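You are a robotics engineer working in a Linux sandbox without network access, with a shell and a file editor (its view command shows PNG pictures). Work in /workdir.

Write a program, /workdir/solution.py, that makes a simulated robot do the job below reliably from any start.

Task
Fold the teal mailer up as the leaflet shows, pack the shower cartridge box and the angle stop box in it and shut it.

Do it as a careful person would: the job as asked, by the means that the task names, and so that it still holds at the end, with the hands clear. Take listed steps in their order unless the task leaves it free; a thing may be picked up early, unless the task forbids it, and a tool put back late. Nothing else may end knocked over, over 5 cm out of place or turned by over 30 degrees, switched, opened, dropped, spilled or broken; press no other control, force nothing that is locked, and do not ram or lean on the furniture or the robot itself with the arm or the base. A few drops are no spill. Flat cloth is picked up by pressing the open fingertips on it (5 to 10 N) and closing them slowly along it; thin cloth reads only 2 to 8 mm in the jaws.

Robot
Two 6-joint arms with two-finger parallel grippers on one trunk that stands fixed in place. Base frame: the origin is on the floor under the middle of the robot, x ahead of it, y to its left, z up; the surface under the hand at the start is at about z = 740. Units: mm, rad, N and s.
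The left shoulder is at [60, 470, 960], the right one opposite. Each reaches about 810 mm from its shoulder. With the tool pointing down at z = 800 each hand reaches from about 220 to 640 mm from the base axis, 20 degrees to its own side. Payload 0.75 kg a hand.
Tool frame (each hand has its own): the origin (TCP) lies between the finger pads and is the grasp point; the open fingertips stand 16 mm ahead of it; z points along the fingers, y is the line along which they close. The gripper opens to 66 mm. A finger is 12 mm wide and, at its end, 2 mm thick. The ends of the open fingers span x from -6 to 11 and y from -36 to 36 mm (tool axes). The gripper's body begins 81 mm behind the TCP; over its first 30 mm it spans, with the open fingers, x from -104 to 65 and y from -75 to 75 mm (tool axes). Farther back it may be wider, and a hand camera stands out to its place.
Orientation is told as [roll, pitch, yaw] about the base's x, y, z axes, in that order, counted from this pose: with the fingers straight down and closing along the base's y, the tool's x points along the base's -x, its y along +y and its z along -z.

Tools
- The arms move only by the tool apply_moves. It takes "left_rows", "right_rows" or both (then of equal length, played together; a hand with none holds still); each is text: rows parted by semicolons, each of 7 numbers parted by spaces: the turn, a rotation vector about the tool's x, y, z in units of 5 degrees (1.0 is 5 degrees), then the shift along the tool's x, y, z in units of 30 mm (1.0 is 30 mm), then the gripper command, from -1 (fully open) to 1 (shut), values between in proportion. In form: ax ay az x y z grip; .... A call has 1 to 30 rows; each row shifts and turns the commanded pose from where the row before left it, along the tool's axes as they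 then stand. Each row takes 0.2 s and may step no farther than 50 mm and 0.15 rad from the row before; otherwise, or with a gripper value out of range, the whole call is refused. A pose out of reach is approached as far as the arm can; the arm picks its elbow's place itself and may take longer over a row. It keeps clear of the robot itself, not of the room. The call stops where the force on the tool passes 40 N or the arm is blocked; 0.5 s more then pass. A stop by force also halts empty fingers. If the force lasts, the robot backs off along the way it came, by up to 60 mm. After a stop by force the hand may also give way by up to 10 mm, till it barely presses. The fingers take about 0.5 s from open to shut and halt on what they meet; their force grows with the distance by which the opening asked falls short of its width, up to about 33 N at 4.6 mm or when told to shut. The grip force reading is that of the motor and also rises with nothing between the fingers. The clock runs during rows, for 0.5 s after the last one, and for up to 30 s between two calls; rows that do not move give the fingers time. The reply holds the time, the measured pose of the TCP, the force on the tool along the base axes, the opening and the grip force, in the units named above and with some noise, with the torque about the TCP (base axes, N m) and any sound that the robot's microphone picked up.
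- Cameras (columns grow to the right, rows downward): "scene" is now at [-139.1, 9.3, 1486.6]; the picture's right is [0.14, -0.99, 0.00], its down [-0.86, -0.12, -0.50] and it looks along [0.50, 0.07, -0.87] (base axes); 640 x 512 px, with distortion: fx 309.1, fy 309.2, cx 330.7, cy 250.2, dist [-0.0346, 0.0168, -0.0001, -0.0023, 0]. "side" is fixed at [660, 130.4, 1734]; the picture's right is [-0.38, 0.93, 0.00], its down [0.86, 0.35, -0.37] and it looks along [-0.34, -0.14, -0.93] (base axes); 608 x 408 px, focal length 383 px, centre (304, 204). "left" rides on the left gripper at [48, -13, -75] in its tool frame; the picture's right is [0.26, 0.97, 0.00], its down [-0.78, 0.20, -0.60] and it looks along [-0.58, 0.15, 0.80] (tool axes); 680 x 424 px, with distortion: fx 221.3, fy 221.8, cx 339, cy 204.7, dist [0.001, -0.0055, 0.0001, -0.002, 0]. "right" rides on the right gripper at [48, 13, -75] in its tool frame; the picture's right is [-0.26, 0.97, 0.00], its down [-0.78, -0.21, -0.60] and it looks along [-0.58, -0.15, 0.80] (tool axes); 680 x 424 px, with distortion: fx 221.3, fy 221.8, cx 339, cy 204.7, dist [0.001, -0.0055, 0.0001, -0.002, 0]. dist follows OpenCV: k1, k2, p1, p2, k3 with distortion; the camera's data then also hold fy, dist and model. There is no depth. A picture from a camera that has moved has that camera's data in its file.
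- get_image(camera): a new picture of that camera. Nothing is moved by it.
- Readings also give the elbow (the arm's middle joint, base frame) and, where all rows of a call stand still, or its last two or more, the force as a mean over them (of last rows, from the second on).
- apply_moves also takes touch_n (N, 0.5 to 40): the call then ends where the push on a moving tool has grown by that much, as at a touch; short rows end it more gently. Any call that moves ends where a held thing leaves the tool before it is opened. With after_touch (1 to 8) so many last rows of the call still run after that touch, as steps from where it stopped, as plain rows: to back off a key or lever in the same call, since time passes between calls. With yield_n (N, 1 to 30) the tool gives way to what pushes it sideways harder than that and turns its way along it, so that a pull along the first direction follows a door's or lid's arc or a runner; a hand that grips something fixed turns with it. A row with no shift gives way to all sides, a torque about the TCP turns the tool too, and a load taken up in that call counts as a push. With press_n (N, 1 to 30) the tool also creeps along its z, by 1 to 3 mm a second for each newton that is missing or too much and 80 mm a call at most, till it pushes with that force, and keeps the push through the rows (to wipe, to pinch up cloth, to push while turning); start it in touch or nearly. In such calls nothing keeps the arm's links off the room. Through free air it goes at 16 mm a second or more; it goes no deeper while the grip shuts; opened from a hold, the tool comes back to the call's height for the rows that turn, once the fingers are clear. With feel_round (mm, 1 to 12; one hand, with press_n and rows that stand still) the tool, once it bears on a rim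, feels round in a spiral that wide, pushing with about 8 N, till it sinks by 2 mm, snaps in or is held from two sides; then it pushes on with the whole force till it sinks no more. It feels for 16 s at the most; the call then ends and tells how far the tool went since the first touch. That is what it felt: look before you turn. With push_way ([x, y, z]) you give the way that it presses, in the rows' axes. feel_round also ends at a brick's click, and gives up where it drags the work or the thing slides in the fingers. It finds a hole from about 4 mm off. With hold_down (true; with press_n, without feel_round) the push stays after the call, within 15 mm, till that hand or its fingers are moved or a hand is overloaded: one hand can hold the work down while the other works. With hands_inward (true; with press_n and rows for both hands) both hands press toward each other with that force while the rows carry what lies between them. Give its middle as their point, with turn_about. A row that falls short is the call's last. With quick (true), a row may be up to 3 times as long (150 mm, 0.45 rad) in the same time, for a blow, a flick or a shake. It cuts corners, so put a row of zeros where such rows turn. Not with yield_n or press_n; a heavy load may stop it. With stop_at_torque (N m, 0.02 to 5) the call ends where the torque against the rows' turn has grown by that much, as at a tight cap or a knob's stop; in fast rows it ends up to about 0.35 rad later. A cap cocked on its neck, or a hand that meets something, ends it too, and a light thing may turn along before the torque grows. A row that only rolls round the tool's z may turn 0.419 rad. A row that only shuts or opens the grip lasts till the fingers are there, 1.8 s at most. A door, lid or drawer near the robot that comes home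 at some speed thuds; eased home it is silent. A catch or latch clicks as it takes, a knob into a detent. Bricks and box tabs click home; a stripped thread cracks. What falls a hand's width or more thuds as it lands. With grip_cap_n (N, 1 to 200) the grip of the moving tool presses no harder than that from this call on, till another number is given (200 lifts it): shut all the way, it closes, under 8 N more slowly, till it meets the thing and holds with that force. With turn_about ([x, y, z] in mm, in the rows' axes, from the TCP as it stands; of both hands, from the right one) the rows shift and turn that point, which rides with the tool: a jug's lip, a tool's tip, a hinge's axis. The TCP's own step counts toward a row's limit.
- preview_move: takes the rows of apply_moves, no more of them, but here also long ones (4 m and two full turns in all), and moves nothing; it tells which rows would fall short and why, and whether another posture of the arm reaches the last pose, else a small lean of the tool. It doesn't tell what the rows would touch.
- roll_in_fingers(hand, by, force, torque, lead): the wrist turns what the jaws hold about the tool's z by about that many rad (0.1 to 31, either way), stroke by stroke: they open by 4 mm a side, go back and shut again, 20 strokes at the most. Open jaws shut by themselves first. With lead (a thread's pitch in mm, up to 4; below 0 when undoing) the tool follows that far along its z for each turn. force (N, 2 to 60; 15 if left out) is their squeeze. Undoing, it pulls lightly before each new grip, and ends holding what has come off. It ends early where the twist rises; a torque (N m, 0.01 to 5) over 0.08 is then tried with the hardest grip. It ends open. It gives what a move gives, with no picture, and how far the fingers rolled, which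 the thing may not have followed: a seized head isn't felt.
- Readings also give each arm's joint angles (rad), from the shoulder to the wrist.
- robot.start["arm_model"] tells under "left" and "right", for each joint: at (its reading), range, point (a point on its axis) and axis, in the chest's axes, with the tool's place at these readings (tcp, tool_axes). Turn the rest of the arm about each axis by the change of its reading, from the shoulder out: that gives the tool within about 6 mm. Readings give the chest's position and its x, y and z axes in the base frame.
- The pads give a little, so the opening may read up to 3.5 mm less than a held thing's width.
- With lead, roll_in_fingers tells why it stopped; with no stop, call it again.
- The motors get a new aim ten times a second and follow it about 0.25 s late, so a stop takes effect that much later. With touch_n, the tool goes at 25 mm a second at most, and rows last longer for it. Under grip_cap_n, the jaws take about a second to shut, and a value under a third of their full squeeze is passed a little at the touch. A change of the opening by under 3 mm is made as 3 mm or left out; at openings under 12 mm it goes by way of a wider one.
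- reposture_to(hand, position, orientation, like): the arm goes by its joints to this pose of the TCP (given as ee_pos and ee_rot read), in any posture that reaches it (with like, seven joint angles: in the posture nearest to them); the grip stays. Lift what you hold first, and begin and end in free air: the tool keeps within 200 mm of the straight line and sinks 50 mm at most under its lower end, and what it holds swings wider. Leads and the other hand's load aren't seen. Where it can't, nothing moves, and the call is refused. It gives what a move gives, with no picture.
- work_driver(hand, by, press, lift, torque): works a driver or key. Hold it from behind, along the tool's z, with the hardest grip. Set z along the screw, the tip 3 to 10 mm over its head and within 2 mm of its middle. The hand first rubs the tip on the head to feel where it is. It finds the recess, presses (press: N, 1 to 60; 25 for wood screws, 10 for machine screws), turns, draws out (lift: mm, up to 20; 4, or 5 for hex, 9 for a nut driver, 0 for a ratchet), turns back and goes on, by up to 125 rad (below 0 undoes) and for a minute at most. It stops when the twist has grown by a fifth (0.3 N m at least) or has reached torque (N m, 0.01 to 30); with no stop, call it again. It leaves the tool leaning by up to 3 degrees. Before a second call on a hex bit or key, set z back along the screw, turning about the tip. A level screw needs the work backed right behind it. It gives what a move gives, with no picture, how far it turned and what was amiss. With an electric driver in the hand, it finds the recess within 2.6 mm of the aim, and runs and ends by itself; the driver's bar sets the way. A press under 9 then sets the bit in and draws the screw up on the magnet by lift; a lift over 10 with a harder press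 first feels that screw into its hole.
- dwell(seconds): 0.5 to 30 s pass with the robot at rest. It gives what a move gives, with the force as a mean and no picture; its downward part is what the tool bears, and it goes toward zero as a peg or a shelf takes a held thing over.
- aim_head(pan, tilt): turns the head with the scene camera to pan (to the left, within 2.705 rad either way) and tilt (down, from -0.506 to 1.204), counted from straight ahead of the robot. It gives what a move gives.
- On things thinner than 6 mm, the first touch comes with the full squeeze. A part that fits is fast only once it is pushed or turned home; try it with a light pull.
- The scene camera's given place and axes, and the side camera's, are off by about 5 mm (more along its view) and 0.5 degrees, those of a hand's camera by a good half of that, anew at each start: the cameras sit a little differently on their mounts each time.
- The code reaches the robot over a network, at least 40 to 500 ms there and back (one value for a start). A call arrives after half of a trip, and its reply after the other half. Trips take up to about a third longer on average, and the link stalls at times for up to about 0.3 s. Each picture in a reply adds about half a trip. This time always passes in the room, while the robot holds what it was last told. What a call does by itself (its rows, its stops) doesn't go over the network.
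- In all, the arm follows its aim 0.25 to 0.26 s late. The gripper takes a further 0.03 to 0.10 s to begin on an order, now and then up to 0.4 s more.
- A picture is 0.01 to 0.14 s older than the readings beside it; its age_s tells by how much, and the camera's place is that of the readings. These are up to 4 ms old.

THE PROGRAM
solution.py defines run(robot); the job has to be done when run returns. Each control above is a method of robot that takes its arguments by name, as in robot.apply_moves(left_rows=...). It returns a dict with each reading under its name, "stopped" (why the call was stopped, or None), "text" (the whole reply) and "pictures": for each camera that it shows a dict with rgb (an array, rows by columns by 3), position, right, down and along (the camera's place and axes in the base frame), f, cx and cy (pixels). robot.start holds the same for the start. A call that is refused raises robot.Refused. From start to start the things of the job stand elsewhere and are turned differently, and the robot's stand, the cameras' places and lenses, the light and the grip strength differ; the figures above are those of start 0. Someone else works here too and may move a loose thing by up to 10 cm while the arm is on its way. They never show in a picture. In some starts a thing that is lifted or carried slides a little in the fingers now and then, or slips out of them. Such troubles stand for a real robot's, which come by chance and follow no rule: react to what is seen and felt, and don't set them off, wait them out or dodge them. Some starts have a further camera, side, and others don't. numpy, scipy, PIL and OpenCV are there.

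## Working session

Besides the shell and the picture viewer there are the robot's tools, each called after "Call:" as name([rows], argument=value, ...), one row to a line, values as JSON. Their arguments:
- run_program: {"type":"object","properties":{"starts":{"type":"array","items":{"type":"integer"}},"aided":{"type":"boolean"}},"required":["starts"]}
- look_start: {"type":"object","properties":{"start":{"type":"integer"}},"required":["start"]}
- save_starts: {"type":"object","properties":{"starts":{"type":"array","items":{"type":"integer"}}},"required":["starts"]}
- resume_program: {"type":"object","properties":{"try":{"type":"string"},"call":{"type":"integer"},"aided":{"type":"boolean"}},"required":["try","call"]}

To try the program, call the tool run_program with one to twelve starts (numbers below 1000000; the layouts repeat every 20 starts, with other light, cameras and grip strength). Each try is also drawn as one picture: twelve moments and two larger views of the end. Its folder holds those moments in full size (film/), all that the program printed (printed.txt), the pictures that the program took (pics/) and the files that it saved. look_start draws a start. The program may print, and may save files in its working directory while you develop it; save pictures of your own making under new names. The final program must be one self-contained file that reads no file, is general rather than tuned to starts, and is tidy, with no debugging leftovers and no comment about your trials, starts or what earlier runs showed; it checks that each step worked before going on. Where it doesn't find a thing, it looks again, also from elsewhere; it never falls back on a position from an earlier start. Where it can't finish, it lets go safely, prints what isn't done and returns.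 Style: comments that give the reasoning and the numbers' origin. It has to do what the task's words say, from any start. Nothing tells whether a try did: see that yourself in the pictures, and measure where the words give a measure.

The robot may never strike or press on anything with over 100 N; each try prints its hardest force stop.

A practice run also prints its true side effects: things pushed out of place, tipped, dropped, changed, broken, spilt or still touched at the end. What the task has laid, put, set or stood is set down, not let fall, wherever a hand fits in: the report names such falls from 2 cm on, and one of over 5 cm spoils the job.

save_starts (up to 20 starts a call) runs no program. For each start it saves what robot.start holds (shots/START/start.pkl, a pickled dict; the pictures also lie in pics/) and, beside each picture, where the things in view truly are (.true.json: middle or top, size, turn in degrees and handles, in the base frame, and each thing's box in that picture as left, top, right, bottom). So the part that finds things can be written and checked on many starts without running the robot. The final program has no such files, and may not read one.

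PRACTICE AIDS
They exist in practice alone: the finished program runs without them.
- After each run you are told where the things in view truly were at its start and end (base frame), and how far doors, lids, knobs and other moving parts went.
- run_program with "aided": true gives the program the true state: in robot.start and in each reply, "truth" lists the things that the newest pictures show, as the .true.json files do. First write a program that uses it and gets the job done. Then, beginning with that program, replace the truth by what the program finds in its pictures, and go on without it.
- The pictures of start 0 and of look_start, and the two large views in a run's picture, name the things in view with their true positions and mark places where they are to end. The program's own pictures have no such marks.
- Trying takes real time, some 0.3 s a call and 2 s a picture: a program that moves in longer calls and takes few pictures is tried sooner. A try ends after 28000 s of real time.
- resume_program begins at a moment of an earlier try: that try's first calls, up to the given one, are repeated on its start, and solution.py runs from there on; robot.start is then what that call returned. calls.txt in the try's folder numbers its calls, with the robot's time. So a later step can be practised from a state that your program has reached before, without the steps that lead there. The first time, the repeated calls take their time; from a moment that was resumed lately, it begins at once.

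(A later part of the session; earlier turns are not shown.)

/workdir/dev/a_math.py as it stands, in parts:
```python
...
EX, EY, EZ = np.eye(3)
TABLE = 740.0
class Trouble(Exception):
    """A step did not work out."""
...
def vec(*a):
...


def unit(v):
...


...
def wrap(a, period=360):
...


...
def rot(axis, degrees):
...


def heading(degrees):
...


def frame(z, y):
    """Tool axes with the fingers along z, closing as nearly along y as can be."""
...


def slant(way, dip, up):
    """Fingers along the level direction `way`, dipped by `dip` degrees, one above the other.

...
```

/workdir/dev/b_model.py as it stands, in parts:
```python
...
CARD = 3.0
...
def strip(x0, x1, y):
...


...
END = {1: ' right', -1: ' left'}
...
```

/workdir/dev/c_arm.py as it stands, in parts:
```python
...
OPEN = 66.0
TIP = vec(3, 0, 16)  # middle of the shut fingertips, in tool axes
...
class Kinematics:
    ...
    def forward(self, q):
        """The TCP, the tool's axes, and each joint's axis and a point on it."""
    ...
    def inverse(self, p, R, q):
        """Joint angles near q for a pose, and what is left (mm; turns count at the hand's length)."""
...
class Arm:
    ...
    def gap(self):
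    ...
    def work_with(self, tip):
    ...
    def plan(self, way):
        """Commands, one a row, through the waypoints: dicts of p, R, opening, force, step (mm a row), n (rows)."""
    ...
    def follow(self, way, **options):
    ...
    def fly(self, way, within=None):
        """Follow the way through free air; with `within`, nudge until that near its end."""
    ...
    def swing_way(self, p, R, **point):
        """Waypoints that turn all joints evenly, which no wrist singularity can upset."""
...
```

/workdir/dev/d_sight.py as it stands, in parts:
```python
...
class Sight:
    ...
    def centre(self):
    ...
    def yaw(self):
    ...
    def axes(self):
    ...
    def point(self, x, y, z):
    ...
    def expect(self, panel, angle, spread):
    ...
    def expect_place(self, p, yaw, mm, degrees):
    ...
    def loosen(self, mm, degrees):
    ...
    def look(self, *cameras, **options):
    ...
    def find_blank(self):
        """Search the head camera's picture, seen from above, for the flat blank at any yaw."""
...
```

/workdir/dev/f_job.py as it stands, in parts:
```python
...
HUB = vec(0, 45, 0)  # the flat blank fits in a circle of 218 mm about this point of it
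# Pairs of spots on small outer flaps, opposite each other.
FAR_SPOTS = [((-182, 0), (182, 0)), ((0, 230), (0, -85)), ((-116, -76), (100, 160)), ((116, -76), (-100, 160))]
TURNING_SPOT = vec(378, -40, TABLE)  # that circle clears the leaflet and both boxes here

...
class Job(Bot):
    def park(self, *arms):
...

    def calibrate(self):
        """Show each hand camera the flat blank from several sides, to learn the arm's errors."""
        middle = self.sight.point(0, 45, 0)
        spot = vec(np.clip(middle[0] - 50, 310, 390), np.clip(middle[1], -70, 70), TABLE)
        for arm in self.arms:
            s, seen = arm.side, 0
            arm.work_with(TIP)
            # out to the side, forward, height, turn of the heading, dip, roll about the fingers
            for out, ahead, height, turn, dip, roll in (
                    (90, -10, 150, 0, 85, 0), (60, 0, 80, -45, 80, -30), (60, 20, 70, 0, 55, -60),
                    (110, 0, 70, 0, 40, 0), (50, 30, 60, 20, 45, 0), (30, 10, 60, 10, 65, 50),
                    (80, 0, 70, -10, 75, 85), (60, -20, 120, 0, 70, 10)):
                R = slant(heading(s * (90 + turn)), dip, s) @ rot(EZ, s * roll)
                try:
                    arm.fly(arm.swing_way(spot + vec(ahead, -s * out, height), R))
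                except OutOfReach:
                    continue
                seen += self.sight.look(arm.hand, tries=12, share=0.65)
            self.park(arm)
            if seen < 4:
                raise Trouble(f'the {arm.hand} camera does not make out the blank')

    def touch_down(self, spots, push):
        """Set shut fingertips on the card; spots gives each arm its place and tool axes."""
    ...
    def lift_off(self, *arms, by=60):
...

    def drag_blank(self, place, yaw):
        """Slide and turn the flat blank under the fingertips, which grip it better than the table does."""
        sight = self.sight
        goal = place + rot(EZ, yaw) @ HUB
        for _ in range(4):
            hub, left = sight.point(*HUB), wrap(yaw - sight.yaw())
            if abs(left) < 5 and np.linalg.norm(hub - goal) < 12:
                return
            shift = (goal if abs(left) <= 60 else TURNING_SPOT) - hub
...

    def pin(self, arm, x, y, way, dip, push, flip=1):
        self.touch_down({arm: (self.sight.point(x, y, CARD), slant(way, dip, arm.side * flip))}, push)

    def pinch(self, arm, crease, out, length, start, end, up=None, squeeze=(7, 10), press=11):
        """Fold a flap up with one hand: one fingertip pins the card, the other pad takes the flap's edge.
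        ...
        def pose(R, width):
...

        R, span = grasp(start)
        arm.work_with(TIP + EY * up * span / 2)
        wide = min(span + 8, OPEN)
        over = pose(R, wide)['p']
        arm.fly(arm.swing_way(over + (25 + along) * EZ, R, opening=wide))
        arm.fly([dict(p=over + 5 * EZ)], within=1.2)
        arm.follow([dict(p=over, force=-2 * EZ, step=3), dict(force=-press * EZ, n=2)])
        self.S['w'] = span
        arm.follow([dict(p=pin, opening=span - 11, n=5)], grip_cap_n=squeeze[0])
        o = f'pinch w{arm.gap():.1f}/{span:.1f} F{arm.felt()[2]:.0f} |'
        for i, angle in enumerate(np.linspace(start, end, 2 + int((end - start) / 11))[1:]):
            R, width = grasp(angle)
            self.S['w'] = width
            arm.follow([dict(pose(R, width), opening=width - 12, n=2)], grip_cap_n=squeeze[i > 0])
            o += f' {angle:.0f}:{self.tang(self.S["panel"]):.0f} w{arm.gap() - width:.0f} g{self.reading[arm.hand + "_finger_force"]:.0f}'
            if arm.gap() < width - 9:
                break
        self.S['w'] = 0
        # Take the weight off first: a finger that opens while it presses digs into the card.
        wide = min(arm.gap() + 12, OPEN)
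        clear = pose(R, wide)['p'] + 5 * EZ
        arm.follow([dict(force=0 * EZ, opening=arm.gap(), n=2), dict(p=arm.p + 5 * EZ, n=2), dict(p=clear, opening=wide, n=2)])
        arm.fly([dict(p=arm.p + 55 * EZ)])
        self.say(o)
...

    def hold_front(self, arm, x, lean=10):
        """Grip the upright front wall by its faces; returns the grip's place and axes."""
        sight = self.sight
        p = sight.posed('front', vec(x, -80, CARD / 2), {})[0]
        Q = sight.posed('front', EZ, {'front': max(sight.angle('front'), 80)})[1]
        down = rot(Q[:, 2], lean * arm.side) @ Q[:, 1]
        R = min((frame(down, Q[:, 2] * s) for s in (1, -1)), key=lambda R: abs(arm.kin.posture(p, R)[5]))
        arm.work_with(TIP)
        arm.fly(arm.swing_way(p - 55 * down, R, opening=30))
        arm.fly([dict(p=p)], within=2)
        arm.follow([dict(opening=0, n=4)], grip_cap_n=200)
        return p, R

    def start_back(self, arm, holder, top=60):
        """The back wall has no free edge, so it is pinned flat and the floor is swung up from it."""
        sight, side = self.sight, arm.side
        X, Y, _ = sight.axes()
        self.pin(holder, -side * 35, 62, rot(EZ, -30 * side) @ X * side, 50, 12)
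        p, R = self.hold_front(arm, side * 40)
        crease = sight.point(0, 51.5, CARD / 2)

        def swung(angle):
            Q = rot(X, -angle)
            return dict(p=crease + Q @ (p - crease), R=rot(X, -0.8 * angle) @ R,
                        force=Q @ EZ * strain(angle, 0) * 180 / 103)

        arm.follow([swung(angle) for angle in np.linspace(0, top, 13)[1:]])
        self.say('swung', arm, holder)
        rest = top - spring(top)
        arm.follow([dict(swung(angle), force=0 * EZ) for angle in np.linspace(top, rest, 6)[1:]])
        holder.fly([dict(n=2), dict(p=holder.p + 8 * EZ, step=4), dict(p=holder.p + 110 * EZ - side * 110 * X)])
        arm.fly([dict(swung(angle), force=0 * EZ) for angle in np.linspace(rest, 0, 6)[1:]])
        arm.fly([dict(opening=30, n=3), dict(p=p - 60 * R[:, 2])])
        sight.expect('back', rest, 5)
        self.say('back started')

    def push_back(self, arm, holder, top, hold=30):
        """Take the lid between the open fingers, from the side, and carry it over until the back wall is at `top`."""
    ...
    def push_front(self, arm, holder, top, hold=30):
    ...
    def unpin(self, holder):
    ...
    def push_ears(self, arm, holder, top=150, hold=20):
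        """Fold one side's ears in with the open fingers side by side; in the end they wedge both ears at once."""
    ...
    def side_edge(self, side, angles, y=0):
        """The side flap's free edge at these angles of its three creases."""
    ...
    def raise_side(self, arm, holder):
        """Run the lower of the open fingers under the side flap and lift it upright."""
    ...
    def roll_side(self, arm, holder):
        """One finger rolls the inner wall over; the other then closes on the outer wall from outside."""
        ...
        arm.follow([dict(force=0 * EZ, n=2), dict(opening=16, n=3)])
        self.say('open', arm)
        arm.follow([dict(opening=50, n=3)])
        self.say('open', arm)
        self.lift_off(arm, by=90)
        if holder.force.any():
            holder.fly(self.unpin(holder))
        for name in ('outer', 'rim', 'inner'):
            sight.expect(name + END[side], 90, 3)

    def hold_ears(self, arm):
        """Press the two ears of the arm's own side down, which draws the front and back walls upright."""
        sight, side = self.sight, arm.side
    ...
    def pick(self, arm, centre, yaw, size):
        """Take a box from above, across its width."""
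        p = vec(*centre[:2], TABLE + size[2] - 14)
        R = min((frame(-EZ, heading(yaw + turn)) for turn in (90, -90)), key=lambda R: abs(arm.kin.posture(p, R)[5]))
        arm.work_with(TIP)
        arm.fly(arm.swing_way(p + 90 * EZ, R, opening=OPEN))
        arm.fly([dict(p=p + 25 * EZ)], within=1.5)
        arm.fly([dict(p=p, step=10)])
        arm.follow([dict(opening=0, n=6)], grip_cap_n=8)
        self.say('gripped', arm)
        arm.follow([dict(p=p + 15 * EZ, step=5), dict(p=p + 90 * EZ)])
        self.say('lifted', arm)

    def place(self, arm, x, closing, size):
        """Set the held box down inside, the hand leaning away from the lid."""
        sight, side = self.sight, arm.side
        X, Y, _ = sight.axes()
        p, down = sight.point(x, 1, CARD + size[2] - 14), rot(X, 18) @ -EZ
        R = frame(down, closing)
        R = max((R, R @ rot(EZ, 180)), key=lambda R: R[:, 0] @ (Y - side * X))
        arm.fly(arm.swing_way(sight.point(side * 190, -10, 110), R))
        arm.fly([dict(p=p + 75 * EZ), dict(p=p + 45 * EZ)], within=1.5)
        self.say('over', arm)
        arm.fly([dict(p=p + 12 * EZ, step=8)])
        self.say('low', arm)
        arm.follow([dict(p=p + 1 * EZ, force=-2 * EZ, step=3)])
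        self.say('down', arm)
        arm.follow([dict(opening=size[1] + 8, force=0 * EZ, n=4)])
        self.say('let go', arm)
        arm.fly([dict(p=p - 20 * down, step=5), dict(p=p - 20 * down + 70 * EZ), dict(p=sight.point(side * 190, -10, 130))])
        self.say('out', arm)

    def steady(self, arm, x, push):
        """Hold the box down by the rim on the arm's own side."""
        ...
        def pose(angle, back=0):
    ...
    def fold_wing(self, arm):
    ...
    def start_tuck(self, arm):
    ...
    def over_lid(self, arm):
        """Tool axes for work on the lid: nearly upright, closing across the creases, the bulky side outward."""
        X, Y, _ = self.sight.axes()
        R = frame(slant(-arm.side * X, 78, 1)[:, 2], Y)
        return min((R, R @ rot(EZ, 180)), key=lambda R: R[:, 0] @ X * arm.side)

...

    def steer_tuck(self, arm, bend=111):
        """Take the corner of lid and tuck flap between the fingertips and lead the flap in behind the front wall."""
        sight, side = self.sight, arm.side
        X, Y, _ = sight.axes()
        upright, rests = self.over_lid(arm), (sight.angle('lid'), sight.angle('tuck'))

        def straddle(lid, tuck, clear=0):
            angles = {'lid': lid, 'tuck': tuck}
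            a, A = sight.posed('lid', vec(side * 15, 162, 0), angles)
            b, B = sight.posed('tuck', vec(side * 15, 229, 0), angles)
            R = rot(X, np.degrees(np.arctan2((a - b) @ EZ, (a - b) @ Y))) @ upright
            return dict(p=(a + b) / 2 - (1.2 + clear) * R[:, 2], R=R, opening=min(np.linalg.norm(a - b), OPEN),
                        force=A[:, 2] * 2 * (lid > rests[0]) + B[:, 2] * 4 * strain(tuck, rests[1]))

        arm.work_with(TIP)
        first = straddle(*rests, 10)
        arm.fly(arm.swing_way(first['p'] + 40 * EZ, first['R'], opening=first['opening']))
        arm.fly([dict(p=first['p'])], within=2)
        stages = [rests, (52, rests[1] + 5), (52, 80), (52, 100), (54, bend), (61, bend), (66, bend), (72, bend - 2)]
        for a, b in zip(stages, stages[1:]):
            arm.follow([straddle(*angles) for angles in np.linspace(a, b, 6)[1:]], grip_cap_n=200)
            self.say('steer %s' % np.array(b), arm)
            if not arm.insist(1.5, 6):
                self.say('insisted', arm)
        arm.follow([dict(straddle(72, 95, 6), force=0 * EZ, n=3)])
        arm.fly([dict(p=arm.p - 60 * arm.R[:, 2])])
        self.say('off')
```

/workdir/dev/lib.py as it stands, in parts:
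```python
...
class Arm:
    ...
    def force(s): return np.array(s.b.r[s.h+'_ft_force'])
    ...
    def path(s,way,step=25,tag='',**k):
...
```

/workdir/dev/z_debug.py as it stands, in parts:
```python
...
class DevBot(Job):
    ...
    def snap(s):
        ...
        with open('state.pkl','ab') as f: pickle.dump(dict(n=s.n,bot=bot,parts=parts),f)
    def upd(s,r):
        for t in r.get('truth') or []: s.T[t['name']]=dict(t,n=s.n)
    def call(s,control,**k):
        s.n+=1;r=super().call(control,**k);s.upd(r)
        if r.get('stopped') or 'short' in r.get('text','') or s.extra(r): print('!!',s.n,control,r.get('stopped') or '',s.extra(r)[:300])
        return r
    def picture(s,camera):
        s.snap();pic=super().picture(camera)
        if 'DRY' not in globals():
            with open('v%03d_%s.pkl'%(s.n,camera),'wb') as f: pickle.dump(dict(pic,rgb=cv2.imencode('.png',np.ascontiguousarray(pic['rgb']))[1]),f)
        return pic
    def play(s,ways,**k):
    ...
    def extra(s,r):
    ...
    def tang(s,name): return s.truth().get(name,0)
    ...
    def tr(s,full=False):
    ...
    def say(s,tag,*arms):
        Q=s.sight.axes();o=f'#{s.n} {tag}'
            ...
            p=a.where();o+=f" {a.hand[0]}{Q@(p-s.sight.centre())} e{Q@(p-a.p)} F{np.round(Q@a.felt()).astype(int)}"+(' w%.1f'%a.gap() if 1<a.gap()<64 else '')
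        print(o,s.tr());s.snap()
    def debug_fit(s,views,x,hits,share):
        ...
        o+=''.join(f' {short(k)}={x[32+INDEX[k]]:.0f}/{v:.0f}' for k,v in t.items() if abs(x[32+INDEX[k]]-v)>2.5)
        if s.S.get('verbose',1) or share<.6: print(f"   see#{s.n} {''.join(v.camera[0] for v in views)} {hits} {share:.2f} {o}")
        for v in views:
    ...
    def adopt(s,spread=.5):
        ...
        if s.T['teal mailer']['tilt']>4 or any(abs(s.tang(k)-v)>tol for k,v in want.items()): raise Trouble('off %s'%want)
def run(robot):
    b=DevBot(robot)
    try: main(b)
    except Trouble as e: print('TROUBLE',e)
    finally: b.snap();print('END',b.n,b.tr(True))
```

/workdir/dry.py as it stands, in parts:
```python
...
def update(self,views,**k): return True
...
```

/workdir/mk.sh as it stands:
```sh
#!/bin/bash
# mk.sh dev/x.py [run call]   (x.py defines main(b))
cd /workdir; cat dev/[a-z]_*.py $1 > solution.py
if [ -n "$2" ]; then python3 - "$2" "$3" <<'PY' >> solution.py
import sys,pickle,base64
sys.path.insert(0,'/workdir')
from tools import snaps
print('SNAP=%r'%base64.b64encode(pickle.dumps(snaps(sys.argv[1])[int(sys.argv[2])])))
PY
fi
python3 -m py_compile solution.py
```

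```bash
cd /workdir && python3 - <<'E'
s=open('dev/f_job.py').read()
def rep(a,b,n=1):
    global s
    assert s.count(a)>=1,a
    s=s.replace(a,b)
# ---- drag
i=s.index('    def drag_blank(');j=s.index('    def pin(')
s=s[:i]+'''    def drag(self, spots, shift, turn, push=5):
        """Shift and turn the mailer about its hub under the fingertips, which grip it better than the table does."""
        sight = self.sight
        hub = sight.point(*HUB)

        def carried(p, t):
            return hub + shift * t + rot(EZ, turn * t) @ (p - hub)

        self.touch_down(spots, push)
        # The card creeps behind the fingers by about an eighth of the way, more if they hurry.
        steps = np.linspace(0, 1.12 + 2 / max(abs(turn), np.linalg.norm(shift), 6), 3 + int(max(np.linalg.norm(shift) / 4, abs(turn) / 1.5)))
        self.play({arm: [dict(p=carried(p, t), force=push * (0.6 * unit(carried(p, t + 0.01) - carried(p, t)) - EZ))
                         for t in steps[1:]] for arm, (p, _) in spots.items()})
        self.say('drag %s %.0f' % (shift, turn), *spots)
        self.lift_off(*spots)
        sight.expect_place(carried(sight.centre(), 1), sight.yaw() + turn, 12, 6)

    def placed(self):
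        off = self.sight.centre() - WORK_SPOT
        return abs(wrap(WORK_YAW - self.sight.yaw())) < 4 and abs(off[0]) < 5 and abs(off[1]) < 12

    def drag_blank(self):
        """One stroke that brings the flat blank nearer to the working pose."""
        sight = self.sight
        hub, left = sight.point(*HUB), wrap(WORK_YAW - sight.yaw())
        shift = (WORK_SPOT + rot(EZ, WORK_YAW) @ HUB if abs(left) <= 50 else TURNING_SPOT) - hub
        # One finger only shifts the blank; it takes two, far apart, to turn it.
        if np.linalg.norm(shift) > 50 or abs(left) < 4:
            turn, spots = 0, {self.left if hub[1] + shift[1] / 2 > 0 else self.right: hub + CARD * EZ}
        else:
            turn = np.clip(left, -50, 50)
            pairs = [[sight.point(*spot, CARD) for spot in pair[::way]] for pair in FAR_SPOTS for way in (1, -1)]
            pair = max(pairs, key=lambda p: unit(p[0] - p[1]) @ heading(90 - 0.56 * turn))
            # Set down a little behind, the fingers creep over the middles of their flaps.
            spots = {arm: p - np.cross(EZ, p - hub) * np.radians(turn) / 16 for arm, p in zip(self.arms, pair)}
        self.drag({arm: (p, slant(EY * arm.side, 60, arm.side)) for arm, p in spots.items()}, shift, turn)

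'''+s[j:]
rep('''FAR_SPOTS = [((-182, 0), (182, 0)), ((0, 230), (0, -85)), ((-116, -76), (100, 160)), ((116, -76), (-100, 160))]
''','''FAR_SPOTS = [((-180, 0), (180, 0)), ((0, 228), (0, -76)), ((-112, -74), (112, 74)), ((112, -74), (-112, 74))]
WORK_SPOT, WORK_YAW = vec(353, 0, TABLE), -90
''')
rep('''    def calibrate(self):''','''    def view_way(self, arm, out=135, ahead=-20, height=150, dip=65):
        """The way to a pose beside the working spot from which the hand's camera sees the mailer."""
        R = frame(slant(EY * arm.side, dip, 1)[:, 2], EX)
        arm.work_with(TIP)
        return arm.swing_way(WORK_SPOT + vec(ahead, -arm.side * out, height), min((R, R @ rot(EZ, 180)), key=lambda R: R[2, 0]), opening=OPEN)

    def survey(self):
        self.fly({arm: self.view_way(arm) for arm in self.arms if not arm.force.any()})
        self.sight.loosen(3, 1.5)
        return self.sight.look('scene', 'left', 'right', tries=6)

    def calibrate(self):''')
# ---- pinch: no dev state
rep('''        self.S['w'] = span
''','''        self.S['w'] = span
''')
rep('''            o += f' {angle:.0f}:{self.tang(self.S["panel"]):.0f} w{arm.gap() - width:.0f} g{self.reading[arm.hand + "_finger_force"]:.0f}'
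''','''            o += f' {angle:.0f}:{self.tr()} w{arm.gap() - width:.0f}'
''')
rep("def steer_tuck(self, arm, bend=111):","def steer_tuck(self, arm, bend=121):")
rep("arm.follow([dict(opening=0, n=6)], grip_cap_n=8)\n        self.say('gripped', arm)","arm.follow([dict(opening=0, n=12)], grip_cap_n=8)\n        self.say('gripped', arm)")
rep("arm.follow([dict(p=p + 1 * EZ, force=-2 * EZ, step=3)])","arm.follow([dict(p=p + 2 * EZ, step=2)])")
rep("arm.fly([dict(p=p + 12 * EZ, step=8)])","arm.fly([dict(p=p + 12 * EZ, step=8)], within=1.5)")
rep("dict(opening=size[1] + 8, force=0 * EZ, n=4)","dict(opening=size[1] + 7, n=4)")
s+='''
    # --- the steps, each tried until the pictures show it done
    def repeat(self, what, done, step, tries):
        for _ in range(tries):
            if done():
                return
            step()
            self.survey()
            self.note(what)
        if not done():
            raise Trouble(what)

    def bent(self, least, *panels):
        return lambda: all(self.sight.angle(panel) >= least for panel in panels)

    def pinch_front(self):
        sight = self.sight
        start = max(sight.angle('front'), 0)
        self.pinch(self.right, sight.point(68, -51.5, 0), -sight.axes()[1], 50.5, start, 40 if start < 4 else 60, up=1)
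        sight.expect('front', 5 if start < 4 else 22, 10)

    def pinch_side(self, arm):
        sight, side = self.sight, arm.side
        self.pinch(arm, sight.point(side * 148, -22, 0), sight.axes()[0] * side, 51.8, 0, 36, up=-side)
        for name, angle in (('outer', 2), ('rim', 2), ('inner', 8)):
            sight.expect(name + END[side], angle, 2 + angle / 3)

    def fold_side(self, arm, holder):
        sight, side = self.sight, arm.side
        names = [name + END[side] for name in ('outer', 'rim', 'inner')]

        def pin():
            self.pin(holder, -side * 45, -22, sight.axes()[0] * side, 72, 15, -1)

        def stand():
            pin()
            self.raise_side(arm, holder)
            holder.fly(self.unpin(holder))

        def roll():
            if sight.angle('outer' + END[-side]) > 60:
                pin()
            else:
                self.hold_ears(holder)
            self.roll_side(arm, holder)

        self.repeat('lifting the edge of the%s side' % END[side], lambda: self.side_edge(side, map(sight.angle, names))[0][2] > TABLE + 5,
                    lambda: self.pinch_side(arm), 5)
        self.repeat('raising the%s outer wall' % END[side], self.bent(38, names[0]), stand, 3)
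        self.repeat('rolling the%s inner wall in' % END[side], self.bent(78, *names), roll, 3)

    def fold_box(self):
        left, right = self.arms
        self.repeat('placing the blank', self.placed, self.drag_blank, 12)
        self.repeat('lifting the front wall', self.bent(17, 'front'), self.pinch_front, 6)
        self.repeat('raising the front wall', self.bent(70, 'front'), lambda: self.push_front(right, left, 133), 3)
        self.repeat('lifting the back wall', self.bent(14, 'back'), lambda: self.start_back(right, left), 3)
        self.repeat('raising the back wall', self.bent(70, 'back'), lambda: self.push_back(right, left, 133), 3)
        for arm, holder in ((right, left), (left, right)):
            ears = [wall + ' ear' + END[arm.side] for wall in ('front', 'back')]
            self.repeat('folding the%s ears in' % END[arm.side], self.bent(72, *ears), lambda: self.push_ears(arm, holder), 3)
        for arm, holder in ((right, left), (left, right)):
            self.fold_side(arm, holder)

    def shut_box(self):
        left, right = self.arms
        sight = self.sight

        def held(holder, x, push, step):
            self.steady(holder, x, push)
            step()
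            holder.fly(self.unpin(holder))

        def tuck_in():
            self.steer_tuck(left)
            sight.expect('lid', 70, 10)
            sight.expect('tuck', 95, 15)

        def push_lid(top, push, rest):
            self.push_lid(left, top, push, 30)
            sight.expect('lid', rest, 5)

        for arm, holder in ((right, left), (left, right)):
            self.repeat('folding the%s wing' % END[arm.side], self.bent(86.5, 'wing' + END[arm.side]),
                        lambda: held(holder, 84, 14, lambda: self.fold_wing(arm)), 3)
        self.repeat('folding the tuck flap', self.bent(40, 'tuck'), lambda: held(right, 90, 14, lambda: self.start_tuck(left)), 3)
        self.repeat('creasing the lid', self.bent(38, 'lid'), lambda: held(right, 90, 18, lambda: push_lid(82, 3, 48)), 3)
        self.repeat('leading the tuck flap in', self.bent(64, 'lid', 'tuck'), lambda: held(right, 90, 18, tuck_in), 3)
        self.repeat('pressing the lid shut', self.bent(87, 'lid'), lambda: held(right, 90, 18, lambda: push_lid(91, 5, 90)), 3)
'''
open('dev/f_job.py','w').write(s)

s=open('dev/z_debug.py').read()
rep("        print(o,s.tr());s.snap()","        s.log(o,s.tr());s.snap()")
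rep("    def upd(s,r):\n        for t in r.get('truth') or []: s.T[t['name']]=dict(t,n=s.n)",
'''    def log(s,*a):
        if s.S.get('loud') or 'DRY' in globals(): print(*a)
        with open('log.txt','a') as f: print(*a,file=f)
    def upd(s,r):
        for t in r.get('truth') or []:
            o=s.T.get(t['name']);s.T[t['name']]=dict(t,n=s.n)
            if o and t['name'] in('teal mailer','shower cartridge box','angle stop box'):
                d=np.linalg.norm(np.subtract(o['centre'],t['centre']))
                if d>12: s.log('   moved',s.n,t['name'],o['centre'],t['centre'],o['yaw'],t['yaw'])''')
rep("print('!!',s.n,control,r.get('stopped') or '',s.extra(r)[:300])","s.log('!!',s.n,control,(r.get('stopped') or '')[:70],s.extra(r)[:200])")
rep('''print(f"   see#''','''s.log(f"   see#''')
rep("pickle.dump(dict(pic,rgb=","pickle.dump(dict(pic,T=s.T,rgb=")
rep("def run(robot):",'''    def survey(s):
        if 'DRY' in globals(): return super().survey()
        if s.S.get('low') and s.placed_once():
            s.fly({a:s.view_way(a,200,0,105,45) for a in s.arms if not a.force.any()})
            s.picture('left');s.picture('right')
        if not s.S.get('truth'): return super().survey()
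        keep=s.sight.x.copy(),s.sight.P.copy(),[a.offsets for a in s.arms]
        ok=super().survey()
        if s.placed_once():
            s.sight.x,s.sight.P=keep[:2]
            for a,o in zip(s.arms,keep[2]): a.offsets=o
            s.adopt()
        return True
    def placed_once(s): return s.S.get('placed')
    def placed(s):
        r=super().placed()
        if r: s.S['placed']=1
        return r
    def note(s,what):
        s.snap();cur=s.tr(True).split(' M=');prev=s.S.get('prev',[]);s.S['prev']=cur[0].split()
        o=f"#{s.n} {what}: "+' '.join(c for c in cur[0].split() if c not in prev)+' '+cur[-1]
        s.log('==',o)
        if 'DRY' not in globals() and not s.S.get('loud'): s.S.setdefault('notes',[]).append(o)
def run(robot):''')
rep("    finally: b.snap();print('END',b.n,b.tr(True))","    finally: b.snap();print(*b.S.get('notes',[])[-2:],sep='\\n');print('END',b.n,b.tr(True))")
open('dev/z_debug.py','w').write(s)
E
cat > dev/x19.py <<'E'
def main(b):
    S=b.sight;L,R=b.arms
    b.S.update(truth=1,low=1)
    if b.n==0:
        b.park(*b.arms);S.find_blank();b.calibrate();b.note('cal')
    b.fold_box()
    for A,name,x,c in ((L,'shower cartridge box',-29,1),(R,'angle stop box',46,0)):
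        t=b.T[name];b.S['w']=t['size'][1]
        b.pick(A,t['centre'],t['yaw'],t['size'])
        b.place(A,x,S.axes()[c],t['size']);b.S['w']=0
        b.survey();t=b.T[name];b.note('%s %s %.0f %.0f'%(name,S.axes()@(t['centre']-S.centre()),t['yaw']-S.yaw(),t['tilt']))
    b.shut_box()
    b.park(L,R)
E
./mk.sh dev/x19.py && python3 dry.py 5 2>&1 | cut -c1-220
```

```text
dry ok ['TROUBLE the right hand cannot reach [374. -41. 851.]', 'END 105 M=(402 -22 741 y-88 t0)']
```

```bash
cd /workdir && sed -i "s/    except Trouble as e: print('TROUBLE',e)/    except Trouble as e:\n        import traceback;print('TROUBLE',e,[f.name+':%d'%f.lineno for f in traceback.extract_tb(e.__traceback__)][2:])/" dev/z_debug.py && ./mk.sh dev/x19.py && python3 dry.py 5 -v 2>&1 | cut -c1-260 | tail -12
```

```text
#78 pinch w55.9/55.9 F0 | 14: w0 23: w0 32: w0 42: w0 51: w0 60: w0 
== #84 lifting the front wall:  M=(402 -22 741 y-88 t0)
#90 push 56 r[ 35.  -80.2  33.5] e[ 0. -0. -0.] F[ 0 -1  0] w40.0 l[-50.  20.   3.] e[-0. -0. -0.] F[ 0 -1 -1] 
#91 push 94 r[ 35.  -49.8  43. ] e[ 0. -0. -0.] F[ 0 -1  0] w40.0 l[-50.  20.   3.] e[-0. -0. -0.] F[ 0 -1 -1] 
#92 push 133 r[ 35.  -24.3  32.9] e[ 0. -0.  0.] F[ 0 -1  0] w40.0 l[-50.  20.   3.] e[-0. -0. -0.] F[ 0 -1 -1] 
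#93 held r[ 35.  -24.3  32.9] e[ 0. -0.  0.] F[ 0 -1  0] w40.0 
#95 front 
== #99 raising the front wall:  M=(402 -22 741 y-88 t0)
TROUBLE the right hand cannot reach [374. -41. 851.] ['fold_box:1297', 'repeat:1247', '<lambda>:1297', 'start_back:883', 'follow:330', 'play:1373', 'play:650', 'plan:294', 'step_to:302', 'solve:277']

END 105 M=(402 -22 741 y-88 t0)
dry ok []
```

```bash
cd /workdir && cat > reach.py <<'E'
"""reach.py: plans every primitive at shifted mailer poses; lists those out of reach"""
import sys,os,traceback,copy
from multiprocessing import Pool
sys.path.insert(0,'/workdir')
from tools import *
st=start(5);src=''.join(open(f).read() for f in sorted(glob.glob('/workdir/dev/[a-y]_*.py')))
G={};exec(compile(src,'src','exec'),G)
class B(G['Job']):
    S={};T={}
    def say(s,*a):pass
    def tr(s):return ''
    def call(s,*a,**k):return {}
    def play(s,ways,**k):
        for a,w in ways.items():
            a.plan(w);s.worst=min(s.worst,605-np.linalg.norm(a.kin.forward(a.q)[3][4]-a.kin.points[1]))
        return True
def ideal(a):
    a.where=lambda:a.p;a.gap=lambda:max(a.opening,B.S.get('w',0));a.read_joints=lambda pose=None:a.q;a.learn=lambda q:None
class Rb: start=st
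def one(pose):
    b=B(Rb);S=b.sight;L,R=b.arms;out=[]
    for a in b.arms: ideal(a)
    S.expect_place(G['WORK_SPOT'][:2]+pose[:2],-90+pose[2],1,1)
    ns=dict(G,b=b,S=S,L=L,R=R)
    for line in open('/workdir/reach_steps.txt').read().strip().split('\n'):
        code,_,after=line.partition('#');b.worst=999
        try:
            for a in b.arms: a.force=np.zeros(3)
            b.fly({a:b.view_way(a) for a in b.arms});exec(code,ns)
        except G['Trouble'] as e: out.append((code.strip()[:50],[f.name+':%d'%f.lineno for f in traceback.extract_tb(e.__traceback__) if f.filename=='src'][:2],str(e)[4:]))
        for kv in after.split(','):
            if kv.strip(): k,v=kv.split('=');S.expect(k.strip(),float(v),1)
    return out
poses=[(0,0,0)]+[(x,y,w) for x in(-10,10) for y in(-20,20) for w in(-7,7)]
bad={}
for p,o in zip(poses,Pool(9).map(one,[np.array(p,float) for p in poses])):
    for code,where,e in o: bad.setdefault((code,tuple(where),e[:22]),[]).append(p)
for k,v in bad.items(): print(k,v)
E
cat > reach_steps.txt <<'E'
b.pinch_front() # front=8
b.pinch_front() # front=26
b.push_front(R,L,133) # front=80
b.start_back(R,L) # back=23
b.push_back(R,L,133) # back=80
b.push_ears(R,L) # front=75,back=75
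b.push_ears(L,R) #
b.pinch_side(R) #
b.pin(L,-45,-22,S.axes()[0],72,15,-1);b.raise_side(R,L);L.fly(b.unpin(L)) # outer right=54
b.hold_ears(L);b.roll_side(R,L) # front=90,back=90
b.pinch_side(L) #
b.pin(R,45,-22,-S.axes()[0],72,15,-1);b.raise_side(L,R);R.fly(b.unpin(R)) # outer left=54
b.pin(R,45,-22,-S.axes()[0],72,15,-1);b.roll_side(L,R) #
b.place(L,-29,S.axes()[1],(80,36,34)) #
b.place(R,46,S.axes()[0],(58,44,32)) #
b.steady(L,84,14);b.fold_wing(R) #
b.steady(R,84,14);b.fold_wing(L) #
b.steady(R,90,14);b.start_tuck(L) #
b.push_lid(L,82,3,30) # lid=48
b.steer_tuck(L) # lid=73
b.push_lid(L,91,5,30) #
E
nproc; time python3 reach.py
```

```text
2
('b.steer_tuck(L)', ('steer_tuck:1234', 'follow:330'), 'left hand cannot reach') [(0, 0, 0), (-10, -20, 7), (-10, 20, 7), (10, -20, 7), (10, 20, 7)]
('b.push_back(R,L,133)', ('push_back:913', 'sweep:854'), 'right hand cannot reac') [(-10, -20, -7)]
('b.push_ears(R,L)', ('push_ears:983', 'fly:337'), 'right hand cannot reac') [(-10, -20, -7)]
('b.place(L,-29,S.axes()[1],(80,36,34))', ('place:1130', 'fly:337'), 'left hand cannot reach') [(-10, -20, 7), (-10, 20, 7)]
('b.start_back(R,L)', ('start_back:883', 'follow:330'), 'right hand cannot reac') [(-10, 20, 7), (10, -20, 7), (10, 20, 7)]
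('b.push_ears(L,R)', ('push_ears:983', 'fly:337'), 'left hand cannot reach') [(-10, 20, 7)]
('b.start_back(R,L)', ('start_back:874', 'pin:803'), 'left hand cannot reach') [(10, -20, -7)]
('b.push_lid(L,82,3,30)', ('push_lid:1202', 'swing_way:355'), 'left hand cannot reach') [(10, -20, -7)]
('b.pinch_front()', ('pinch_front:1259', 'pinch:837'), 'right hand cannot reac') [(10, 20, 7)]
('b.place(L,-29,S.axes()[1],(80,36,34))', ('place:1134', 'follow:330'), 'left hand cannot reach') [(10, 20, 7)]
real	0m15.336s
user	0m30.235s
sys	0m0.128s
```

```bash
cd /workdir && python3 - <<'E'
s=open('reach.py').read()
s=s.replace("class B(G['Job']):","""_s=G['Arm'].solve
def solve(self,p,R,near):
    try: return _s(self,p,R,near)
    except G['OutOfReach']:
        q,left=self.kin.inverse(p-R@self.tip,R,near);j=np.where((q<self.kin.low+.06)|(q>self.kin.high-.06))[0]
        raise G['OutOfReach']('the '+self.hand+(' joint %s %s'%(j,np.sign(q[j])) if len(j) else ' too far')+' '*20)
G['Arm'].solve=solve
class B(G['Job']):""").replace("Pool(9)","Pool(2)")
open('reach.py','w').write(s)
E
python3 reach.py
```

```text
('b.steer_tuck(L)', ('steer_tuck:1234', 'follow:330'), 'left joint [5] [1.]   ') [(0, 0, 0), (-10, -20, 7), (-10, 20, 7), (10, -20, 7), (10, 20, 7)]
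('b.push_back(R,L,133)', ('push_back:913', 'sweep:854'), 'right joint [5] [-1.] ') [(-10, -20, -7)]
('b.push_ears(R,L)', ('push_ears:983', 'fly:337'), 'right joint [5] [-1.] ') [(-10, -20, -7)]
('b.place(L,-29,S.axes()[1],(80,36,34))', ('place:1130', 'fly:337'), 'left joint [5] [1.]   ') [(-10, -20, 7), (-10, 20, 7)]
('b.start_back(R,L)', ('start_back:883', 'follow:330'), 'right joint [1] [1.]  ') [(-10, 20, 7), (10, 20, 7)]
('b.push_ears(L,R)', ('push_ears:983', 'fly:337'), 'left joint [5] [-1.]  ') [(-10, 20, 7)]
('b.start_back(R,L)', ('start_back:874', 'pin:803'), 'left joint [1] [1.]   ') [(10, -20, -7)]
('b.push_lid(L,82,3,30)', ('push_lid:1202', 'swing_way:355'), 'left joint [2] [-1.]  ') [(10, -20, -7)]
('b.start_back(R,L)', ('start_back:883', 'follow:330'), 'right too far         ') [(10, -20, 7)]
('b.pinch_front()', ('pinch_front:1259', 'pinch:837'), 'right joint [1] [1.]  ') [(10, 20, 7)]
('b.place(L,-29,S.axes()[1],(80,36,34))', ('place:1134', 'follow:330'), 'left joint [5] [1.]   ') [(10, 20, 7)]
```

```bash
cd /workdir && python3 - <<'E'
s=open('dev/f_job.py').read()
def rep(a,b):
    global s
    assert s.count(a)==1,a
    s=s.replace(a,b)
rep("def hold_front(self, arm, x, lean=10):","def hold_front(self, arm, x, lean=18):")
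rep("self.hold_front(arm, side * 40)","self.hold_front(arm, side * 52)")
rep("self.pin(holder, -side * 35, 62, rot(EZ, -30 * side) @ X * side, 50, 12)","self.pin(holder, -side * 45, 62, rot(EZ, -25 * side) @ X * side, 47, 12)")
rep("sight.point(68, -51.5, 0)","sight.point(74, -51.5, 0)")
rep("""        return min((R, R @ rot(EZ, 180)), key=lambda R: R[:, 0] @ X * arm.side)""","""        return min((R, R @ rot(EZ, 180)), key=lambda R: R[2, 0])""")
rep("nearly upright, closing across the creases, the bulky side outward","nearly upright, closing across the creases, the bulky side uppermost")
rep("R = frame(slant(-arm.side * X, 78, 1)[:, 2], Y)","R = frame(slant(-arm.side * X, 75, 1)[:, 2], Y)")
rep("key=lambda R: R[:, 0] @ (Y - side * X))","key=lambda R: R[:, 0] @ (Y + side * X))")
rep("p, down = sight.point(x, 1, CARD + size[2] - 14), rot(X, 18) @ -EZ","p, down = sight.point(x, 1, CARD + size[2] - 14), rot(X, 18) @ -EZ")
open('dev/f_job.py','w').write(s)
E
python3 reach.py; ./mk.sh dev/x19.py && python3 dry.py 5 2>&1 | cut -c1-230
```

```text
('b.push_back(R,L,133)', ('push_back:913', 'sweep:854'), 'right joint [5] [-1.] ') [(-10, -20, -7)]
('b.push_ears(R,L)', ('push_ears:983', 'fly:337'), 'right joint [5] [-1.] ') [(-10, -20, -7)]
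('b.push_ears(L,R)', ('push_ears:983', 'fly:337'), 'left joint [5] [-1.]  ') [(-10, 20, 7)]
('b.push_lid(L,82,3,30)', ('push_lid:1202', 'swing_way:355'), 'left joint [1 2] [ 1. ') [(10, -20, -7)]
('b.pinch_front()', ('pinch_front:1259', 'pinch:837'), 'right joint [1] [1.]  ') [(10, 20, 7)]
('b.start_back(R,L)', ('start_back:883', 'follow:330'), 'right too far         ') [(10, 20, 7)]
   ** CLOSE 108 ['<lambda>:1297', 'start_back:887'] {'left finger in flight back': 11}
   ** CLOSE 109 ['<lambda>:1297', 'start_back:888'] {'right finger in flight front': 10}
   ** CLOSE 125 ['<lambda>:1298', 'push_back:921'] {'left finger in flight outer left': 11}
   ** CLOSE 146 ['<lambda>:1301', 'push_ears:992'] {'left finger in flight outer left': 11}
   ** CLOSE 167 ['<lambda>:1301', 'push_ears:992'] {'right finger in flight outer right': 11}
   ** CLOSE 179 ['pinch_side:1264', 'pinch:837'] {'right front ear right': 7}
   ** CLOSE 180 ['pinch_side:1264', 'pinch:845'] {'right front ear right': 8}
   ** CLOSE 224 ['roll:1285', 'roll_side:1079'] {'right inner right': 9}
   ** CLOSE 225 ['roll_side:1081', 'lift_off:763'] {'right inner right': 9, 'right finger in flight outer right': 5, 'right finger in flight rim right': 6, 'right finger in flight inner right': 6}
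   ** CLOSE 238 ['pinch_side:1264', 'pinch:837'] {'left front ear left': 7}
   ** CLOSE 239 ['pinch_side:1264', 'pinch:845'] {'left front ear left': 8}
   ** CLOSE 247 ['pin:803', 'touch_down:760'] {'right outer right': 11, 'right rim right': 9, 'right inner right': 11}
   ** CLOSE 251 ['raise_side:1023', 'sweep:854'] {'right rim right': 10}
   ** CLOSE 252 ['raise_side:1023', 'sweep:854'] {'right rim right': 10}
   ** CLOSE 253 ['raise_side:1023', 'sweep:854'] {'right rim right': 10}
   ** CLOSE 255 ['raise_side:1026', 'sweep:854'] {'right rim right': 10}
   ** CLOSE 257 ['repeat:1247', 'stand:1278'] {'right finger in flight rim right': 10, 'right finger in flight inner right': 10}
   ** CLOSE 264 ['pin:803', 'touch_down:760'] {'right outer right': 11, 'right rim right': 9, 'right inner right': 11}
   ** CLOSE 267 ['roll_side:1056', 'sweep:854'] {'right rim right': 10}
   ** CLOSE 268 ['roll_side:1056', 'sweep:854'] {'right outer right': 11, 'right rim right': 10}
   ** CLOSE 269 ['roll:1285', 'roll_side:1060'] {'right finger in flight rim right': 10, 'right finger in flight inner right': 10}
   ** CLOSE 282 ['roll:1285', 'roll_side:1079'] {'left inner left': 9}
   ** CLOSE 283 ['roll_side:1081', 'lift_off:763'] {'left inner left': 9, 'left finger in flight outer left': 5, 'left finger in flight rim left': 6, 'left finger in flight inner left': 6}
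   ** CLOSE 314 ['main:1447', 'place:1138'] {'right finger in flight rim right': 11, 'right finger in flight inner right': 10}
dry ok ["TROUBLE the right hand cannot reach [420. -56. 861.] ['shut_box:1324', 'repeat:1247', '<lambda>:1325', 'held:1311', '<lambda>:1325', 'fold_wing:1178', 'twist:1167', 'follow:330', 'play:1373', 'play:650', 'plan:294', 'step
```

```bash
cd /workdir && python3 - <<'E'
s=open('dev/f_job.py').read()
def rep(a,b):
    global s
    assert s.count(a)==1,a
    s=s.replace(a,b)
rep("""            sight.expect(name + END[side], 90, 3)
""","""            sight.expect(name + END[side], 90, 3)
        for wall in ('front', 'back'):
            sight.expect(wall, 89, 2)
""")
open('dev/f_job.py','w').write(s)
E
./mk.sh dev/x19.py && python3 dry.py 5 2>&1 | cut -c1-200 | tail -n +25
cat > dev/x20.py <<'E'
def main(b):
    S=b.sight;L,R=b.arms
    b.park(*b.arms);S.find_blank()
    b.repeat('placing the blank', b.placed, b.drag_blank, 12)
E
./mk.sh dev/x20.py; for s in $(seq 0 19); do echo -n "$s: "; python3 dry.py $s 2>&1 | grep -v "finger in flight" | cut -c1-150; done
```

```text
   ** CLOSE 328 ['fold_wing:1180', 'twist:1169'] {'right tuck': -5}
   ** CLOSE 330 ['fold_wing:1180', 'twist:1172'] {'right tuck': -5}
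   ** CLOSE 332 ['<lambda>:1327', 'held:1314'] {'left finger in flight rim left': 11}
   ** CLOSE 346 ['fold_wing:1180', 'twist:1169'] {'left tuck': -5}
   ** CLOSE 348 ['fold_wing:1180', 'twist:1172'] {'left tuck': -5}
   ** CLOSE 350 ['<lambda>:1327', 'held:1314'] {'right finger in flight rim right': 11}
   ** CLOSE 369 ['<lambda>:1328', 'held:1314'] {'right finger in flight rim right': 11}
   ** CLOSE 380 ['push_lid:1322', 'push_lid:1207'] {'left tuck': 5}
   ** CLOSE 381 ['push_lid:1322', 'push_lid:1207'] {'left tuck': 6}
   ** CLOSE 382 ['push_lid:1322', 'push_lid:1207'] {'left tuck': -13}
   ** CLOSE 384 ['push_lid:1322', 'push_lid:1212'] {'left tuck': -11}
   ** CLOSE 385 ['push_lid:1322', 'push_lid:1213'] {'left finger in flight tuck': 5}
   ** CLOSE 386 ['<lambda>:1329', 'held:1314'] {'right finger in flight rim right': 11}
   ** CLOSE 402 ['tuck_in:1317', 'steer_tuck:1236'] {'left tuck': 5}
   ** CLOSE 404 ['tuck_in:1317', 'steer_tuck:1241'] {'left finger in flight lid': 8}
   ** CLOSE 405 ['<lambda>:1330', 'held:1314'] {'right finger in flight rim right': 11}
   ** CLOSE 422 ['<lambda>:1331', 'held:1314'] {'right finger in flight rim right': 11}
dry ok ['END 427 M=(402 -22 741 y-88 t0)']
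0: dry ok ['END 19 M=(404 -1 741 y-122 t0)']
1: dry ok ['END 29 M=(416 -28 741 y-24 t0)']
2: dry ok ['END 19 M=(402 60 741 y-75 t0)']
3: dry ok ['END 30 M=(358 -99 741 y19 t0)']
4: dry ok ['END 29 M=(424 -47 741 y-151 t0)']
5: dry ok ['END 10 M=(402 -22 741 y-88 t0)']
6:    ** CLOSE 14 ['drag:773', 'touch_down:760'] {'left deck': 11}
dry ok ['END 20 M=(391 -81 741 y-11 t0)']
7: dry ok ['END 51 M=(490 40 741 y88 t0)']
8: dry ok ['END 19 M=(367 -35 741 y-109 t0)']
9: dry ok ['END 30 M=(375 -78 741 y18 t0)']
10: dry ok ['END 29 M=(417 -20 741 y-149 t0)']
11: dry ok ['END 19 M=(326 -75 741 y-74 t0)']
12: dry ok ['END 29 M=(430 -68 741 y-148 t0)']
13: dry ok ['END 39 M=(390 57 741 y153 t0)']
14:    ** CLOSE 34 ['drag:773', 'touch_down:759'] {'right deck': 4}
   ** CLOSE 35 ['drag:773', 'touch_down:760'] {'right deck': 4}
dry ok ['END 41 M=(356 101 741 y138 t0)']
15:    ** CLOSE 14 ['drag_blank:800', 'drag:776'] {'right leaflet': 9}
   ** CLOSE 15 ['drag_blank:800', 'drag:776'] {'right leaflet': 9}
   ** CLOSE 16 ['drag:779', 'lift_off:763'] {'right leaflet': 9}
dry ok ['END 30 M=(433 12 741 y174 t0)']
16: dry ok ['END 49 M=(424 -81 741 y118 t0)']
17: dry ok ['END 30 M=(425 -11 741 y143 t0)']
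18: dry ok ['END 41 M=(443 106 741 y144 t0)']
19: dry ok ['END 29 M=(430 -120 741 y-19 t0)']
```

```bash
cd /workdir && python3 - <<'E'
s=open('dev/f_job.py').read()
def rep(a,b):
    global s
    assert s.count(a)==1,a
    s=s.replace(a,b)
rep("""        self.drag({arm: (p, slant(EY * arm.side, 60, arm.side)) for arm, p in spots.items()}, shift, turn)
""","""        # The hands lean away from the robot's deck at near spots, from the leaflet at far ones.
        self.drag({arm: (p, slant(heading(arm.side * (90 + (380 - p[0]) / 9)), 60, arm.side)) for arm, p in spots.items()}, shift, turn)
""")
open('dev/f_job.py','w').write(s)
E
./mk.sh dev/x20.py; for s in $(seq 0 19); do python3 dry.py $s 2>&1 | grep -v "finger in flight\|dry ok ..END" | cut -c1-150; done; ./mk.sh dev/x19.py
```

```text
   ** CLOSE 14 ['drag_blank:801', 'drag:776'] {'right leaflet': 5}
   ** CLOSE 15 ['drag_blank:801', 'drag:776'] {'right leaflet': 5}
   ** CLOSE 16 ['drag:779', 'lift_off:763'] {'right leaflet': 5}
```

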